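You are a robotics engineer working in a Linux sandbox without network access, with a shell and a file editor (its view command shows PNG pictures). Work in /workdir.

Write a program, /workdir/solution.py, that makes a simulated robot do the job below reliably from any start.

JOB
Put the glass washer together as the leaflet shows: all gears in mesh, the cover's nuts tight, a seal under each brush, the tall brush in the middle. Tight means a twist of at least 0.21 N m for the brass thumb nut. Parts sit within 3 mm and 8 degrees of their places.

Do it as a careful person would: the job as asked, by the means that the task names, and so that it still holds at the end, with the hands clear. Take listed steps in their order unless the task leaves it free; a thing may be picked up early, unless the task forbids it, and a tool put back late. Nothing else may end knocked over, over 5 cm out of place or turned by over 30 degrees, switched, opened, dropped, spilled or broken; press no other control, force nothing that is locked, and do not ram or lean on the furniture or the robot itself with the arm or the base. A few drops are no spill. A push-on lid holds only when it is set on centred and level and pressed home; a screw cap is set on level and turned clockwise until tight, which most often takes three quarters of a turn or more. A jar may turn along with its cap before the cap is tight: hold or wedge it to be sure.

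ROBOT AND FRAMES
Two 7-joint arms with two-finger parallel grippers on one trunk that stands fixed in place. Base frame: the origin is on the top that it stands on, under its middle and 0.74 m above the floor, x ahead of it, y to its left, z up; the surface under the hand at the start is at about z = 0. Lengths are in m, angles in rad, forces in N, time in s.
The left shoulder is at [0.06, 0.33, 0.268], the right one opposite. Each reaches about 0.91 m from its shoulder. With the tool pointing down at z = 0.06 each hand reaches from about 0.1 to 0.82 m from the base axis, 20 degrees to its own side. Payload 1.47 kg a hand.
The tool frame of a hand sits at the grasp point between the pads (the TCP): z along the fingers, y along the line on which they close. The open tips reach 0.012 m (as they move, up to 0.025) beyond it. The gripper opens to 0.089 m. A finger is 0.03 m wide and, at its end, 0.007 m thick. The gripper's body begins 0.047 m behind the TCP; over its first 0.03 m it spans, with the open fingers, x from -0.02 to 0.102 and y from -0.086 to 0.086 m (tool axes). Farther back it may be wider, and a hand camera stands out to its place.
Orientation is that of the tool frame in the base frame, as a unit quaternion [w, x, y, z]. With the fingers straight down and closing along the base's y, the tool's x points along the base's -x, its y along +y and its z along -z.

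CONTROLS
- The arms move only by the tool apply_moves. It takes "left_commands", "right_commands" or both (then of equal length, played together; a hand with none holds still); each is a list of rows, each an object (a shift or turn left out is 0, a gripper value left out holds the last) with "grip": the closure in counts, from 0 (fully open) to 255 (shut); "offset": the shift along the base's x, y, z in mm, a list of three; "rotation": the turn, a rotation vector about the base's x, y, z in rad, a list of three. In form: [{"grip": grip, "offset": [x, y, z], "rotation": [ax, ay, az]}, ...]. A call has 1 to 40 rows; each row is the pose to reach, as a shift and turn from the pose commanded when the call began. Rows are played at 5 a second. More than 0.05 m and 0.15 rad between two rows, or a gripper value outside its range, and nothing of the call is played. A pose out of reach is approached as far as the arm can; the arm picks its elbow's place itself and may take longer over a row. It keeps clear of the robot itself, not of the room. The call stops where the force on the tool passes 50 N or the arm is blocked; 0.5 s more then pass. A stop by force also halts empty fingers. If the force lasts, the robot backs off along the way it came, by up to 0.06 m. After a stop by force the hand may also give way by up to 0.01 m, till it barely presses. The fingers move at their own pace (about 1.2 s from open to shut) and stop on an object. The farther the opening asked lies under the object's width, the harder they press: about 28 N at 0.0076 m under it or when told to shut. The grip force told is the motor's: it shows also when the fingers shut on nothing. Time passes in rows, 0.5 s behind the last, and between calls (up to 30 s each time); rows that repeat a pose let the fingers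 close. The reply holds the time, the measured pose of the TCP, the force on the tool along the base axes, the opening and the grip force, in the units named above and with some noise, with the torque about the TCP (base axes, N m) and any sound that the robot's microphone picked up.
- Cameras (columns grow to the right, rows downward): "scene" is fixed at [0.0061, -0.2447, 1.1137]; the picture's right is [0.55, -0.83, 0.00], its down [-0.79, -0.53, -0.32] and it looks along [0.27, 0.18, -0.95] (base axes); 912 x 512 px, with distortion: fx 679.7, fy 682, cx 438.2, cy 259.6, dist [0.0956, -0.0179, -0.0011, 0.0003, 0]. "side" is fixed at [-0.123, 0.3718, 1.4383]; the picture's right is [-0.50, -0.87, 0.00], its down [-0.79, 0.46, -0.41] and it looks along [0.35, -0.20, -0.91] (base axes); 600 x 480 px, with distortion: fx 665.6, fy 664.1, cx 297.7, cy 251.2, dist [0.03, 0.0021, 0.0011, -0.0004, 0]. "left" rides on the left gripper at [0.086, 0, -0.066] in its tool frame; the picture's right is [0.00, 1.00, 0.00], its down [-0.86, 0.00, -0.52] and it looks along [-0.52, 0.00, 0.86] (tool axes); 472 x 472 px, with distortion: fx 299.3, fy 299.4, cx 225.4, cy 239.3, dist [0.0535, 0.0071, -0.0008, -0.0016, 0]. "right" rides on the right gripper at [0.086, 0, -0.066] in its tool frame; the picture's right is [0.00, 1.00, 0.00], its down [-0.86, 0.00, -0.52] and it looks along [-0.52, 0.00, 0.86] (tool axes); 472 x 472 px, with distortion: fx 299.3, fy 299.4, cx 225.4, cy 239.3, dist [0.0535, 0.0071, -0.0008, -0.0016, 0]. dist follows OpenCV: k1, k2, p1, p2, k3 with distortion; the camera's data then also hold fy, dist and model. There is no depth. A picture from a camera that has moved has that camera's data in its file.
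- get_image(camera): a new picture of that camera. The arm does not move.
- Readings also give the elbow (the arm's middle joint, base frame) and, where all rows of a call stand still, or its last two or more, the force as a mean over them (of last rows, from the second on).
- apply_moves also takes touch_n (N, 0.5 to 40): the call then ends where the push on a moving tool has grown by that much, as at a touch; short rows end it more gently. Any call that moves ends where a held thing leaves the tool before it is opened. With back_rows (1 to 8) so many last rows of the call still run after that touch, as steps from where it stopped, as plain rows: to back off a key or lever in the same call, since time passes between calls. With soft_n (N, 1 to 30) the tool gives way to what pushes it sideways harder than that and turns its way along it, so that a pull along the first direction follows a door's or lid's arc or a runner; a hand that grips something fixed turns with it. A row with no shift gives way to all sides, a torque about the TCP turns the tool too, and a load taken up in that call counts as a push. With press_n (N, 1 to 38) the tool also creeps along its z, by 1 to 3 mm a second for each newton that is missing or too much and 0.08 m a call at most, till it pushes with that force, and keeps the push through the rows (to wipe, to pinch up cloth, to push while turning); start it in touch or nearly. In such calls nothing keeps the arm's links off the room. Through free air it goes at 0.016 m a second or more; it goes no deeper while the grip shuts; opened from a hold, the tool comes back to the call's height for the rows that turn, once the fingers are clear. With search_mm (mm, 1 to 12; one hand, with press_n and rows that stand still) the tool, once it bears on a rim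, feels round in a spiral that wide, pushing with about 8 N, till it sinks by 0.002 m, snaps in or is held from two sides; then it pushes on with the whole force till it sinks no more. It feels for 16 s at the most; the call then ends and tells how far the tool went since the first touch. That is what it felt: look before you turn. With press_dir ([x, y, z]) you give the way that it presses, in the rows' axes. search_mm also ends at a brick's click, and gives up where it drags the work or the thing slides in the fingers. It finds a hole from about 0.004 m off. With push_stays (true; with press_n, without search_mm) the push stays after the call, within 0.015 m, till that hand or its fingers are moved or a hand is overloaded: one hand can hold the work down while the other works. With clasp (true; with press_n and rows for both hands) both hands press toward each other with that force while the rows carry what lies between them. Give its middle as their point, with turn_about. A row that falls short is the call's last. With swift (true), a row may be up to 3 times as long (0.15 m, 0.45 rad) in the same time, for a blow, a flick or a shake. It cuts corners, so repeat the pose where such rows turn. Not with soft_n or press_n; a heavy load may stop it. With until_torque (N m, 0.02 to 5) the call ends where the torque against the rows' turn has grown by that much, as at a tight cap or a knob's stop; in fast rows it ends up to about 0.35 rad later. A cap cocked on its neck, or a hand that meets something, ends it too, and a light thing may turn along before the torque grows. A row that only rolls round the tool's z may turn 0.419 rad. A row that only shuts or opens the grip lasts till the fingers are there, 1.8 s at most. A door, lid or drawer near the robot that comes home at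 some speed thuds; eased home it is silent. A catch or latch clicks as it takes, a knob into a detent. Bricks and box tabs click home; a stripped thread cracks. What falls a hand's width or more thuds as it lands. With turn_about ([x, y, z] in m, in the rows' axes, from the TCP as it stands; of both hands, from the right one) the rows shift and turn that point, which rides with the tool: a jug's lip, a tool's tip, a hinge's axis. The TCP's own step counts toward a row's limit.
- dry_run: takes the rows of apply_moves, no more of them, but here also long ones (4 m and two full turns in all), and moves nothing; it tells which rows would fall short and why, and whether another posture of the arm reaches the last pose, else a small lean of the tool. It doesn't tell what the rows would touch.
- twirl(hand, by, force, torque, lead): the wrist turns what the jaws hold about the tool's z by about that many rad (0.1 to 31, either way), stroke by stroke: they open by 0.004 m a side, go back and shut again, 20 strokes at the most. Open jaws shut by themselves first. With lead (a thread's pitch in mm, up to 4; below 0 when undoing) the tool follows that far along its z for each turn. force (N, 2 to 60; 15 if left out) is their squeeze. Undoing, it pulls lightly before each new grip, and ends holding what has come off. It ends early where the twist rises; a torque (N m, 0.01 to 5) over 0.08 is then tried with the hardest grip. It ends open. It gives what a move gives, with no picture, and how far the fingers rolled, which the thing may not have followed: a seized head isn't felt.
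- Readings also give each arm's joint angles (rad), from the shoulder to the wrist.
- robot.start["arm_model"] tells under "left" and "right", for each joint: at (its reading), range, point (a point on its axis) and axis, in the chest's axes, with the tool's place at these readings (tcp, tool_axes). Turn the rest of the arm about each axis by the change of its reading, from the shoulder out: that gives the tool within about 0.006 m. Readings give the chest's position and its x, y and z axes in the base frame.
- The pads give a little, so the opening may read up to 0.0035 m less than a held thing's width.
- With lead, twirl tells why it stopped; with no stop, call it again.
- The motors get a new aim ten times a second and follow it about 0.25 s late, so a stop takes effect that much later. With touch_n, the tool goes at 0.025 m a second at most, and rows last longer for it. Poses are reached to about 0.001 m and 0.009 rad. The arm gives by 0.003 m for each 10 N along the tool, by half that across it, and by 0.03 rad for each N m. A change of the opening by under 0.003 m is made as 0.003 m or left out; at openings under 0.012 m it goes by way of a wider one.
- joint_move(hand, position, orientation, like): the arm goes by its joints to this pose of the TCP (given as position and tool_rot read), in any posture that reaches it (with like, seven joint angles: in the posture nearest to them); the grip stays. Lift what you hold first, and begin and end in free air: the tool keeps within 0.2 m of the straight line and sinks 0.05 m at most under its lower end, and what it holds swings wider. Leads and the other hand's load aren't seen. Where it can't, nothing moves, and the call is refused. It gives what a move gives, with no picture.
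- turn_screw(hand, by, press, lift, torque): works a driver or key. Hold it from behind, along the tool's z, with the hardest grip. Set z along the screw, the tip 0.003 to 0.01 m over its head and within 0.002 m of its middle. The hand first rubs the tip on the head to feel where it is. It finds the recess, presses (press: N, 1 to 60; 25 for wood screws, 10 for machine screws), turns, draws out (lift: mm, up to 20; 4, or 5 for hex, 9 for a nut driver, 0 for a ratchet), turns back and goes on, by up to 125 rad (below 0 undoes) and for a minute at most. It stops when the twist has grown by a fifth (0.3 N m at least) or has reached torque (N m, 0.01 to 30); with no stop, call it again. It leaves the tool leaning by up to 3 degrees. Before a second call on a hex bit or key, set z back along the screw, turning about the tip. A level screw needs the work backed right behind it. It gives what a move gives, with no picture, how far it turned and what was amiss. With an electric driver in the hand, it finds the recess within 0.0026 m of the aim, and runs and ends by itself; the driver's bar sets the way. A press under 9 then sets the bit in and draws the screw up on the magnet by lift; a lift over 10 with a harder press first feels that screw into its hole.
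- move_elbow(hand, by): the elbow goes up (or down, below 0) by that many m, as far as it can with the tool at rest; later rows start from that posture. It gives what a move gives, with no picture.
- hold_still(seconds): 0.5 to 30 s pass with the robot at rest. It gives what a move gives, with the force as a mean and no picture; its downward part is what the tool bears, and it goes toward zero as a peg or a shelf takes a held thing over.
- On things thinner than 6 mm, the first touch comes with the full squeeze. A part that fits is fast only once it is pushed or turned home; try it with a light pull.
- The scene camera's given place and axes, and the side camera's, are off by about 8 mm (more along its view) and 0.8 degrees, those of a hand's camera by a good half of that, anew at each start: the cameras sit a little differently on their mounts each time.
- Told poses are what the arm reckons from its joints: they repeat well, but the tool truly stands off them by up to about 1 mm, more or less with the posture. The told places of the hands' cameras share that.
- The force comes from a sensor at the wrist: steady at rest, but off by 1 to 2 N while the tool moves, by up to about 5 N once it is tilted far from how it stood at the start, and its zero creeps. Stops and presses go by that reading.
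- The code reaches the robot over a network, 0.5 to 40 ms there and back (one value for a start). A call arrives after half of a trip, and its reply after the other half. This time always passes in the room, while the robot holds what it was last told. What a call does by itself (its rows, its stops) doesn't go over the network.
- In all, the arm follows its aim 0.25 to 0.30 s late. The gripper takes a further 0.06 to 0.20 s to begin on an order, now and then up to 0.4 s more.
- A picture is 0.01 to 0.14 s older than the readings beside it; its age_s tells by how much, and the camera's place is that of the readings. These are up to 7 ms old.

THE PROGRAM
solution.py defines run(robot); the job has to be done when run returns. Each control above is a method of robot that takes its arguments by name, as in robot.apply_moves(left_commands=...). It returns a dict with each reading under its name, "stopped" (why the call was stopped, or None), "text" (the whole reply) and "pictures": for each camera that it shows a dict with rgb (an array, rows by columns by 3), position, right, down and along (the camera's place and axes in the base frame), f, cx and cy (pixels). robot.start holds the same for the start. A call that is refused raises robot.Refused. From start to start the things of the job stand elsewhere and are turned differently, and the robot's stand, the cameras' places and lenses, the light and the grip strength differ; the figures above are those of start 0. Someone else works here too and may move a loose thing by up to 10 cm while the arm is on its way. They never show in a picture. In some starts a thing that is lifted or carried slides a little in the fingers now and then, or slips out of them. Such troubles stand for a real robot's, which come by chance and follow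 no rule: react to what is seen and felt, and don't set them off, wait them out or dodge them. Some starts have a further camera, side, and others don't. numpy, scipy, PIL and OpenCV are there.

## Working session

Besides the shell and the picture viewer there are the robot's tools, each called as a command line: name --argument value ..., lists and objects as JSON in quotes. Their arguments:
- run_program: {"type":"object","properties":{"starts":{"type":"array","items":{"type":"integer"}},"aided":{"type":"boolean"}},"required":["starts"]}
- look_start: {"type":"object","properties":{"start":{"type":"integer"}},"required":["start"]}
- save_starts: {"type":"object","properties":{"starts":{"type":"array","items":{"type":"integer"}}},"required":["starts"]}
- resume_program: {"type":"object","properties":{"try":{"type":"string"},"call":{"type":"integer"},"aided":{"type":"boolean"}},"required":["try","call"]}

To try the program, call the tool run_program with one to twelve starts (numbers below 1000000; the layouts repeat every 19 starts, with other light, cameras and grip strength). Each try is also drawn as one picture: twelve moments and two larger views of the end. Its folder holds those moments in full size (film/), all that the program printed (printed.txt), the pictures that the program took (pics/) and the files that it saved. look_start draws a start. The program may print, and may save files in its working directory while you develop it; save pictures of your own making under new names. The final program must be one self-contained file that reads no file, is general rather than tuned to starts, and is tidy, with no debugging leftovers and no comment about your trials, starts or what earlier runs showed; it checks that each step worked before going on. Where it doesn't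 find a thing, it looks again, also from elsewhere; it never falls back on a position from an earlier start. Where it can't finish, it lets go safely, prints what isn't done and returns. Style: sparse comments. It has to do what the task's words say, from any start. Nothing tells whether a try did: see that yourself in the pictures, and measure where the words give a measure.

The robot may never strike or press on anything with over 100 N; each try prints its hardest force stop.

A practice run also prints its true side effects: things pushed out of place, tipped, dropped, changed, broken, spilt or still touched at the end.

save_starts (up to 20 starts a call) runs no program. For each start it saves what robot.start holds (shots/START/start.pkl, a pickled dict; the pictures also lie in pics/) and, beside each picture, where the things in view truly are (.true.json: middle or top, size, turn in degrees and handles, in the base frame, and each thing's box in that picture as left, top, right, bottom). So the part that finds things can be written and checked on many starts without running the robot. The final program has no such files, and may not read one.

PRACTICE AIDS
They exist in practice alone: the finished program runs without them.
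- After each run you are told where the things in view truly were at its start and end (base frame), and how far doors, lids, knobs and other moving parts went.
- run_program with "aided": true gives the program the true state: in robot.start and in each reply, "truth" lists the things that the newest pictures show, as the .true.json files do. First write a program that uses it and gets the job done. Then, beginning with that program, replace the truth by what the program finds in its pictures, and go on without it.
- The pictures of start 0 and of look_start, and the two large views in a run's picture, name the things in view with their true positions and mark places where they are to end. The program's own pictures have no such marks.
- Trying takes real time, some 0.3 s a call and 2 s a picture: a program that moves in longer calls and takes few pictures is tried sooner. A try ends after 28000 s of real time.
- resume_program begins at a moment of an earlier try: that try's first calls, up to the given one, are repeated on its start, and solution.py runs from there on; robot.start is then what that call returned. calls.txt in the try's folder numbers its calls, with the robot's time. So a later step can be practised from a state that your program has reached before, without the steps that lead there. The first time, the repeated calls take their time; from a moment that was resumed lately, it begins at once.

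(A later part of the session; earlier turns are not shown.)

```bash
cd /workdir; ls; wc -l src/*.py; diff -r src src_v5; cat dev/build.py
```

```text
dev
pics
runs
shots
solution.py
src
src_v1
src_v2
src_v3
src_v4
src_v5
start0
  242 src/a_shapes.py
  240 src/b_vision.py
  174 src/c_find.py
   81 src/d_bench.py
  244 src/e_arm.py
  504 src/f_job.py
   43 src/z_debug.py
 1528 total
diff -r src/a_shapes.py src_v5/a_shapes.py
178,180c178,180
<             [Piece(box((-124.6, 124.6), (-86.7, 86.7), [RIM]), 'dark', FLOOR),
<              Piece(box((-124.6, 124.6), (-86.7, 86.7), (0, RIM)), None, FLOOR),
<              Piece(rings((2.9, DRIVE_PIN_TOP - 1.3), (1.9, DRIVE_PIN_TOP), at=DRIVE_PIN), 'glint')]
---
>             [Piece(box((-124.6, 124.6), (-86.7, 86.7), [RIM]), 'dark'),
>              Piece(box((-124.6, 124.6), (-86.7, 86.7), (0, RIM))),
>              Piece(rings((2.9, DRIVE_PIN_TOP - 1.3), (1.9, DRIVE_PIN_TOP), at=DRIVE_PIN), 'glint', RIM + 1)]
diff -r src/c_find.py src_v5/c_find.py
144,163d143
< def hints(kind, views, layers):
<     """Points in space that may be a part's middle; for a gear, its wheel; for the cover, the mouth of its boss."""
<     if kind is COVER:
<         images = [view.channels['glint'] for view in views]
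<     elif kind is GEAR:
<         images = [cv2.morphologyEx(np.maximum(view.rgb.min(2), 90), cv2.MORPH_GRADIENT, np.ones((3, 3))) > 16 for view in views]
<     else:
<         images = [colour_mask(view, kind) for view in views]
<     heights, scores = np.arange(10, 161, 6 if kind is COVER else 12), []
<     for z in heights:
<         seen = top_view(views, images, layers, z)
<         if kind is COVER:
<             around = ring_mean(seen, 10, 16)
<             scores.append(around - ring_mean(seen, 0, 6) - 2 * abs(ring_mean(seen ** 2, 10, 16) - around ** 2) ** .5)
<         else:
<             scores.append(ring_mean(seen ** 3, 0, max(kind.radius, kind.height / 3) // 2 * 2))
<     return [GRID[cell] + heights[np.argmax(scores, 0)[cell]] * UP
<             for cell in peaks(np.max(scores, 0) * (abs(GRID[..., 0] - 320) < 240), .01, 50, 5)]
< 
< 
import glob,sys
files=sorted(glob.glob('/workdir/src/[a-y]_*.py'))+([] if 'final' in sys.argv else ['/workdir/src/z_debug.py'])+[a for a in sys.argv[1:] if a.endswith('.py')]
s=''.join(open(f).read() for f in files);compile(s,'solution.py','exec');open('/workdir/solution.py','w').write(s);print(len(s.splitlines()),'lines')
```

```bash
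cd /workdir; cat src/f_job.py
```

```text
# ---------------------------------------------------------------- the job

TIGHT = 0.21          # N m
FLAT, FORK = 8, 16.5  # openings that cover a shaft's tip, and that straddle it
HEADINGS = np.arange(-180, 180, 5)


@dataclass(eq=False)
class Seat:
    """A place on the base, with the heights that a part's underside passes on its way there."""
    kind: Kind
    spot: tuple
    hover: float
    entry: float
    rest: float
    home: float
    part: Part = None
    felt: bool = False

    @property
    def pose(self):
        return upright(*self.spot, self.home)


def leaflet(base):
    """The seats in the order of assembly."""
    deck, boss = RIM + PLATE, RIM + BOSS
    corners = sorted((p for p in PINS if any(p)), key=lambda p: carry(base.pose, (*p, 0))[1])
    low, high = deck + SEAL.height, boss + SEAL.height
    return ([Seat(PINION, DRIVE_PIN, 105, DRIVE_PIN_TOP, FLOOR, FLOOR)]
            + [Seat(GEAR, p, 110, PIN_TOP, FLOOR, FLOOR) for p in PINS]
            + [Seat(COVER, (0, 0), 155, SHAFT_TOP, RIM, RIM)]
            + [Seat(NUT, p, 115, STUD_TOP, STUD_TOP - 8.5, deck + 1.3) for p in STUDS]
            + [Seat(SEAL, p, 165, SHAFT_TOP, SHAFT_TOP - 3.5, deck if any(p) else boss) for p in PINS]
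            + [Seat(SHORT_BRUSH, p, 170, SHAFT_TOP, low, low) for p in corners]
            + [Seat(TALL_BRUSH, (0, 0), low + SHORT_BRUSH.height + 15, SHAFT_TOP, high, high)])


def grasp_pose(kind, pose, heading, lean):
    tool, slant = tool_pose((0, 0, 0), heading, lean), np.sin(np.radians(lean))
    tip = fingertip(kind.width)
    on_axis = tool[:3, :3] @ (-14 * slant, 0, tip - min(kind.height - kind.hold, 30) / 2)
    tool[:3, 3] = pose[:3, 3] + (-on_axis[0], -on_axis[1], kind.hold + 14 * abs(slant) - tip * tool[2, 2])
    return tool


class Job:
    def __init__(self, robot):
        self.bench = Bench()
        self.arms = [Arm(robot, name, self.bench) for name in ('left', 'right')]
        self.busy = None
        self.base_poses = {}  # as each arm reckons it
        self.to_do = []

    def run(self):
        for step, arm in product((self.duck, self.park), self.arms):
            self.persist(step, arm)
        self.persist(self.get_bearings)
        self.to_do = leaflet(self.bench.base)
        while self.to_do:
            self.persist(self.fit, self.to_do[0])
            self.to_do.pop(0)

    def persist(self, step, *arguments):
        for attempt in range(7):
            try:
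                if attempt and self.to_do:
                    self.recover()
                return step(*arguments)
            except Trouble as trouble:
                print(f'Setback: {trouble}')
        raise Trouble('too many setbacks')

    def fit(self, seat):
        if not seat.part:
            self.put_on(seat)
        if seat.kind is NUT:
            self.tighten(seat)
        if seat.kind is SEAL:
            self.push_home(seat)

    # ---- getting about

    def duck(self, arm):
        """Takes the hand down from under the shelf, and the elbow in."""
        goal = spun(arm.aim, -10 * arm.side * arm.joints[6])
        goal[:3, 3] = np.clip(goal[:3, 3], (330, -370, 215), (430, 370, 215))
        free = np.arange(7) != 2
        arm.swing(arm.solve(arm.joints[None] * np.where(free, 1, .5), goal[None], 12, free)[0][0], goal)

    def park(self, arm):
        y = max(330, arm.side * self.bench.base.position[1] + 340) if self.bench.base else 330
        arm.travel(tool_pose((390, arm.side * min(y, self.bench.extent(arm.side) - 130), 230), 0))

    def use(self, arm):
        if self.busy not in (None, arm):
            self.park(self.busy)
        self.busy = arm
        if arm in self.base_poses:
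            self.bench.base.pose = self.base_poses[arm]
        return arm

    def nearer_arm(self, position):
        return self.arms[int(position[1] < 0)]

    def easiest(self, arm, tools, discs, rise=0, without=None):
        """The cheapest of some tool poses: its cost and index."""
        tools = np.array(tools)
        costs = self.bench.crowding(tools, discs, 7, without)
        short = [group[costs[group].argmin()] for group in np.array_split(np.arange(len(tools)), min(len(tools), 12))]
        costs = costs[short] + arm.postures(tools[short], [rise])[1]
        return costs.min(), short[costs.argmin()]

    # ---- looking

    def overview(self, y, x=360, lean=25):
        arm = self.use(self.nearer_arm((x, y)))
        arm.travel(tool_pose((x, y, 275 + lean), 0, lean), WIDE)
        view = arm.look()
        if arm.mount is MOUNT:
            view.mount = arm.mount = calibrate([view])[0]
        return view

    def get_bearings(self):
        bench = self.bench
        views = [self.overview(side * y, x, lean) for side in (1, -1) for y, x, lean in ((320, 360, 25), (110, 340, 15))]
        bench.trays = find_trays(views)
        found = find(BASE, views, [], 0)
        for x in (280, 420):
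            found = found or find(BASE, [self.overview(y, x, 10) for y in (-160, -40, 40, 160)], [], 0)
        if not found:
            raise Trouble('the base is not in sight')
        bench.base, self.base_poses = found[0], {}
        close_views = [view for arm in self.arms[::-1] for view in self.circle_base(self.use(arm))]
        skew = wrap(sum(arm.side * azimuth(pose[:, 0]) for arm, pose in self.base_poses.items()))
        if abs(skew) > 2 or apart(*self.base_poses.values()) > 6:
            raise Trouble('the two cameras disagree about the base')
        self.base_poses = {arm: spun(pose, -arm.side * skew / 2) for arm, pose in self.base_poses.items()}
        for view in views:
            view.mount = self.nearer_arm(view.tool[:3, 3]).mount
        self.survey(views + close_views)
        covers = [part for part in bench.loose if part.kind is COVER]
        if not covers:
            raise Trouble('the cover is not in sight')
        bench.mark_leaflet(covers[0])

    def circle_base(self, arm):
        base, views = self.bench.base, []
        for turned, lean, gap in ((130, 0, WIDE), (45, 20, 70), (-45, 20, 50), (-130, 0, 30)):
            heading = azimuth(base.position - arm.shoulder) + turned
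            arm.travel(tool_pose(base.position + 220 * UP - 15 * toward(heading), heading, lean), gap)
            views.append(arm.look())
            base.pose, share = measure(views[-1], base, [], 8)
            if share < .5:
                raise Trouble('the base is not where it was')
        ends = carry(base.pose, np.multiply((*DRIVE_PIN, DRIVE_PIN_TOP), [(1, 1, 1), (-1, -1, 1)]))
        glints = sum(sample(cv2.dilate(cv2.morphologyEx(view.channels['glint'], cv2.MORPH_TOPHAT, np.ones((15, 15))),
                                       np.ones((7, 7))), view.project(ends)) for view in views)
        base.pose = spun(base.pose, 180 * glints.argmax())
        arm.mount, base.pose = calibrate(views, base)
        self.base_poses[arm] = base.pose
        for view in views:
            view.mount = arm.mount
        return views

    def take_stock(self, views):
        """Strikes off the loose parts that are gone, and looks for those that are missing."""
        bench = self.bench
        for part in list(bench.loose):
            others = [other for other in bench.parts() if other is not part]
            _, share, shown = sighting(part, views[-1:], [views[-1].layers(others)], others, 4)
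            if shown > .9 and share < .45:
                bench.loose.remove(part)
        on_washer = [(kind, bench.landmark()[1]) for kind in (GEAR, PINION, NUT, SEAL) if self.to_do]
        for kind, z in [(kind, TRAY_TOP - 1) for kind in LOOSE_KINDS] + on_washer:
            if bench.missing(kind):
                bench.loose += find(kind, views, bench.parts(), z, bench.support)[:bench.missing(kind)]

    def survey(self, views=(), near=None):
        """Looks from more and more places, till all parts are found."""
        bench, views = self.bench, list(views)
        across = np.linspace(bench.extent(1) - 190, 190 - bench.extent(-1), 6)
        stations = [(y, x, lean) for x, lean in ((290, 0), (360, 25), (470, 25)) for y in across]
        if near is not None:
            stations.sort(key=lambda s: np.hypot(s[0] - near[1], s[1] + 4 * s[2] - 90 - near[0]))
        if views:
            self.take_stock(views)
        for station in stations:
            if views and not any(map(bench.missing, LOOSE_KINDS)):
                break
            views.append(self.overview(*station))
            self.take_stock(views[-3:])

    def track_washer(self):
        """Finds the washer again if it has been moved."""
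        bench = self.bench
        x, y, _ = bench.base.position
        for aside in (0, -100, 100):
            view, (landmark, _) = self.overview(y + aside, x + 20, 10), bench.landmark()
            if measure(view, landmark, bench.parts(), 1.5)[1] > .55:
                return
            for found in find(landmark.kind, [view], bench.loose, landmark.position[2]):
                change = spun(found.pose, 180 * (found.pose[:, 0] @ landmark.pose[:, 0] < 0)) @ inverse(landmark.pose)
                self.base_poses = {arm: change @ pose for arm, pose in self.base_poses.items()}
                return

    def sight_seat(self, view, seat, load):
        """Where a seat is; a bare shaft has some play in the cover."""
        bench, place = self.bench, self.bench.base.pose @ seat.pose
        others = [part for part in bench.assembly() if part.kind is not GEAR or apart(part.pose, place) > 9]
        others += bench.loose + [Part(load.kind, view.tool @ load.pose)]
        if seat.kind in (PINION, GEAR, NUT, SEAL) and measure(view, bench.landmark()[0], others, 1.5)[1] < .45:
            raise Trouble('the washer is not where it was')
        if seat.kind is SEAL:
            pose, share = measure(view, Part(SHAFT, at_height(place, 0)), others, 2)
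            if share > .5 and apart(pose, place) < 2.2:
                return at_height(pose, seat.home)
        return place

    # ---- handling

    def plan_grasp(self, arm, part, seat):
        """The cost, heading and lean of the best way to take a part to a seat."""
        kind, plans = part.kind, []
        discs, goal = hand_discs(kind.opening), self.bench.base.pose @ seat.pose
        headings = azimuth(part.pose[:, 0]) + {PINION: HEADINGS[::9] + 22.5, COVER: HEADINGS[::18]}.get(kind, HEADINGS)
        for lean in (0, -15, 15, -30, 30, 40):
            penalty = abs(lean) / (8 if kind.height > 50 else 1)
            if plans and min(plans)[0] < penalty + 2:
                break
            there, best = self.easiest(arm, [grasp_pose(kind, part.pose, h, lean) for h in headings], discs,
                                       seat.hover, part)
            here, _ = self.easiest(arm, [grasp_pose(kind, goal, h, lean) for h in HEADINGS],
                                   hand_discs(kind.width + 8), seat.hover - seat.home)
            plans.append((there + here + penalty, headings[best] - azimuth(part.pose[:, 0]), lean))
        return min(plans)

    def choose(self, seat, parts):
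        """The heading, lean and arm for the part that is easiest to take, and that part; None if all are hemmed in."""
        options = []
        for across, part in product((1, -1), sorted(parts, key=lambda p: p.position[1])):
            if all(cost > (8 if across > 0 else 35) for cost, *_ in options):
                arm = self.nearer_arm(across * part.position)
                options.append((*self.plan_grasp(arm, part, seat), arm, part))
        cost, *choice = min(options, key=lambda option: option[0])
        return choice if cost < 50 else None

    def fetch(self, seat):
        """Takes up a part for the seat, after standing elsewhere what is in the way."""
        for _ in range(3):
            parts = [part for part in self.bench.loose if part.kind is seat.kind]
            if not parts:
                raise Trouble(f'no {seat.kind.name} is in sight')
            choice = self.choose(seat, parts)
            if choice:
                return self.take(*choice)
            nearest = sorted((part for part in self.bench.loose if part.kind.height > 50 and part not in parts),
                             key=lambda part: apart(part.pose, parts[0].pose) - part.kind.height / 2)[:1]
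            choice = nearest and self.choose(next(s for s in self.to_do if s.kind is nearest[0].kind), nearest)
            if not choice:
                break
            self.take(*choice)
            self.let_go()
        raise Trouble(f'no {seat.kind.name} is within reach')

    def take(self, turned, lean, arm, part):
        bench, kind = self.bench, part.kind

        def grasp():
            return grasp_pose(kind, part.pose, azimuth(part.pose[:, 0]) + turned, lean)

        def check_reached(above):
            if arm.pose[2, 3] > grasp()[2, 3] + above + 2.5:
                bench.snags.append(grasp())
                raise Trouble(f'the hand met something at the {kind.name}')

        above = kind.height - kind.hold + 30
        self.use(arm).travel(raised(grasp(), above), kind.opening, above)
        check_reached(above + 2)
        view = arm.look()
        part.pose, share = max((measure(view, part, bench.parts(), slack) for slack in (6, 18)), key=lambda m: m[1])
        bench.loose.remove(part)
        if share < .5:
            raise Trouble(f'the {kind.name} is not where it was seen')
        arm.settle(raised(grasp(), above - 5), (0, 0, 20))
        arm.lower(grasp()[2, 3], 5, 5)
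        check_reached(0)
        if kind in (SHORT_BRUSH, TALL_BRUSH):
            bench.pegs.append(part.pose)
        self.lift(arm, part)
        return arm

    def lift(self, arm, part):
        for gap in (20, 21, 18, 21, 18) if part.kind is SEAL else (0,):
            if part.kind is SEAL and arm.gap < 19:
                arm.grip(SEAL.opening)
            if arm.squeeze < 1.2:
                arm.grip(gap)
        if abs(arm.gap - part.kind.width) > 7.5 or arm.squeeze < 1.2:
            raise Trouble(f'the fingers missed the {part.kind.name}')
        arm.load = Part(part.kind, inverse(arm.pose) @ part.pose)
        arm.load.pose[1, 3] = 0
        arm.rise(70, step=12)

    def check_load(self, arm, view):
        pose, share = find_held(view, arm.load)
        if share < .5:
            raise Trouble(f'the {arm.load.kind.name} is not in the hand as it should be')
        arm.load.pose = pose

    def insert(self, arm, seat):
        """Brings the load down on its pin, stud or shaft till it rests; gives its pose at home."""
        kind, place = seat.kind, self.bench.base.pose @ seat.pose

        def goal(spin, z):
            return at_height(spun(place, spin), z) @ inverse(arm.load.pose)

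        def press():
            beyond = 0 if kind is SEAL else 7  # a seal would tip between the pads
            return arm.lower(goal(spin, seat.rest - beyond)[2, 3], 11) - goal(spin, 0)[2, 3]

        spins = (0, 180) if kind is COVER else HEADINGS
        spin = spins[self.easiest(arm, [goal(s, seat.home) for s in spins], hand_discs(arm.gap + 8),
                                  seat.hover - seat.home)[1]]
        arm.travel(goal(spin, seat.hover), dip=seat.hover - seat.home)
        for _ in range(3):
            view = arm.look()
            self.check_load(arm, view)
            place = self.sight_seat(view, seat, arm.load)
            arm.settle(goal(spin, seat.entry + 7), arm.load.position)
            z = press()
            if z > seat.entry - 4.5 and kind is not SEAL:
                arm.feel_for_hole()
                z = press()
            for wiggle in (7, -14):
                if kind is GEAR and seat.rest + 6 < z < seat.rest + 18:
                    arm.line(spun(raised(arm.aim, 2), wiggle))
                    z = press()
            if seat.rest - 4 < z < seat.rest + kind.play:
                return spun(place, spin)
            arm.rise(seat.hover - z, step=10)
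        raise Trouble(f'the {kind.name} does not go on')

    def put_on(self, seat):
        arm, kind = self.fetch(seat), seat.kind
        place = self.insert(arm, seat)
        arm.load = None
        arm.grip(kind.width + 8)
        seat.part = Part(kind, inverse(self.bench.base.pose) @ place)
        self.bench.fitted.append(seat.part)
        arm.rise(max(kind.height, seat.entry - seat.rest + 7) - kind.hold + 10, step=15)

    def reach_over(self, seat, gap):
        """Brings a hand over a nut or seal; gives the height at which its fingertips would have that home."""
        arm, top = self.busy, seat.kind.height + fingertip(gap)
        over = at_height(self.bench.base.pose @ seat.part.pose, seat.entry + top + 3)
        if apart(arm.aim, over) < 4 and arm.aim[2, 2] < -.997 and arm.aim[2, 3] > seat.rest + top:
            arm.settle(tool_pose(over[:3, 3], heading_of(arm.aim)), (0, 0, 20))
        else:
            tools = [tool_pose(over[:3, 3], heading) for heading in HEADINGS]
            lows = [at_height(tool, seat.home + top) for tool in tools]
            _, best, arm = min(((*self.easiest(one, lows, hand_discs(36), 60), one) for one in self.arms),
                               key=lambda option: option[0] - 3 * (option[2] is self.busy))
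            self.use(arm).travel(tools[best], dip=seat.entry - seat.home)
        arm.grip(gap)
        return arm, seat.home + top

    def strike_off(self, seat):
        self.bench.fitted.remove(seat.part)
        seat.part, seat.felt = None, False

    def check_height(self, seat, excess):
        if excess < -2.2:
            self.strike_off(seat)
            raise Trouble(f'the {seat.kind.name} is not on its seat')
        return excess

    def push_home(self, seat):
        """Presses a seal level and flush with the shaft's tip, then slides it down with forked fingers."""
        arm, home = self.reach_over(seat, FLAT)
        over, at_rest, flush = arm.aim, arm.wrench, seat.entry + fingertip(FLAT)
        for force in range(14, 39, 6):
            arm.bear_down(flush + 1, force, 3, at_rest)
            if arm.pose[2, 3] > flush + 5:  # a cocked seal comes level when its top is drawn toward the high side
                arm.line(frame(2 * toward(azimuth((arm.wrench - at_rest)[3:]) + 90)) @ arm.aim)
        stuck = arm.pose[2, 3] > flush + 5
        seat.felt |= (arm.wrench - at_rest)[2] > 2.5
        arm.line(over, 10)
        if not seat.felt:
            self.strike_off(seat)
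            raise Trouble('the seal fell off its shaft')
        if stuck:
            self.strike_off(seat)
            arm.grip(SEAL.opening)
            arm.lower(flush - 3, 5)
            self.lift(arm, Part(SEAL, upright(*over[:2, 3], seat.entry - 5)))
            raise Trouble('the seal is cocked')
        arm.grip(FORK)
        arm.bear_down(home + 1, 36, 10, at_rest)
        arm.rise(-2.5)
        excess = arm.pose[2, 3] - home
        arm.line(over, 15)
        if self.check_height(seat, excess) > 1.5:
            raise Trouble('the seal does not go home')

    def stroke(self, arm, lowest):
        """How far the hand may roll to either side of where it is."""
        ends = []
        for way in (1, -1):
            joints, costs = arm.joints[None], []
            for angle in range(0, 131, 10):
                tool = spun(arm.aim, way * angle)
                joints = arm.solve(joints, tool[None], 2)[0]
                costs.append(arm.strain(joints)[0] + self.bench.crowding(at_height(tool, lowest)[None], hand_discs(36), 5)[0])
            ends.append(way * 10 * (np.cumprod(np.array(costs) < costs[0] + 3).sum() - 1))
        return ends

    def screw_down(self, arm, lowest):
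        """Turns the nut between the fingers clockwise, stroke by stroke; tells whether it got tight."""
        def roll(by, sink=0, **options):
            shares = np.linspace(0, 1, int(abs(by) / 22) + 2)[1:]
            return arm.follow([raised(spun(arm.aim, by * s), -sink * s) for s in shares], **options)

        middle = heading_of(arm.aim)
        first, last = self.stroke(arm, lowest)
        for _ in range(25):
            roll(first - wrap(heading_of(arm.aim) - middle))
            at_rest = arm.wrench[5]
            arm.grip(0)
            if abs(arm.gap - NUT.width) > 3.5:
                raise Trouble('the fingers missed the nut')
            if roll(last - first, min(THREAD * (first - last) / 360, arm.aim[2, 3] - lowest), until_torque=.15):
                for twist in at_rest + TIGHT * np.linspace(1.45, 1.15, 20):  # weak fingers slip before the most
                    if roll(-3, until_torque=max(twist + .03 - arm.wrench[5], .08)) or arm.wrench[5] > twist:
                        return True
            arm.grip(NUT.width + 8)
        return False

    def feel_nut(self, seat):
        """How far above home a nut is."""
        arm, home = self.reach_over(seat, FORK)
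        excess = arm.lower(home - 5, 4, 5) - home
        arm.rise(4)
        return self.check_height(seat, excess)

    def tighten(self, seat):
        excess = self.feel_nut(seat)
        arm, lowest = self.busy, seat.home + NUT.hold + fingertip(NUT.width)
        arm.grip(NUT.width + 8)
        arm.lower(lowest + excess, 5, 5)
        tight = self.screw_down(arm, lowest)
        arm.grip(NUT.width + 8)
        arm.rise(25, step=15)
        if self.feel_nut(seat) > 1.5 or not tight:
            raise Trouble('the nut does not get tight')
        arm.rise(16)

    # ---- setbacks

    def set_down(self, arm):
        bench, load = self.bench, arm.load
        if load.kind is COVER:
            place, spins = bench.cover_place, (0, 180)
        else:
            place, spins = bench.free_place(upright(380, arm.side * 250)), HEADINGS
        tools = [spun(place, spin) @ inverse(load.pose) for spin in spins]
        tool = tools[self.easiest(arm, tools, arm.discs(), 40)[1]]
        arm.travel(raised(tool, 40), dip=40)
        arm.lower(tool[2, 3] - 10, 5)
        bench.loose.append(Part(load.kind, tool @ load.pose))

    def let_go(self):
        arm = self.busy
        if arm.load and arm.gap > 5 and arm.squeeze > .8:
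            self.set_down(arm)
        arm.load = None
        if arm.squeeze > .8:
            arm.grip(min(arm.gap + 10, WIDE))
        arm.rise(np.clip(210 - arm.aim[2, 3], 15, 110), step=20)

    def recover(self):
        near = self.busy.pose[:3, 3]
        self.let_go()
        self.track_washer()
        self.survey(near=near)

    def stand_clear(self):
        if self.busy:
            self.let_go()
            self.park(self.busy)


def run(robot):
    job = Job(robot)
    try:
        job.run()
    except Trouble:
        print('Not done:', ', '.join(seat.kind.name for seat in job.to_do) or 'any of the assembly')
    try:
        job.stand_clear()
    except Trouble as trouble:
        print(f'The hands are not clear: {trouble}')
```

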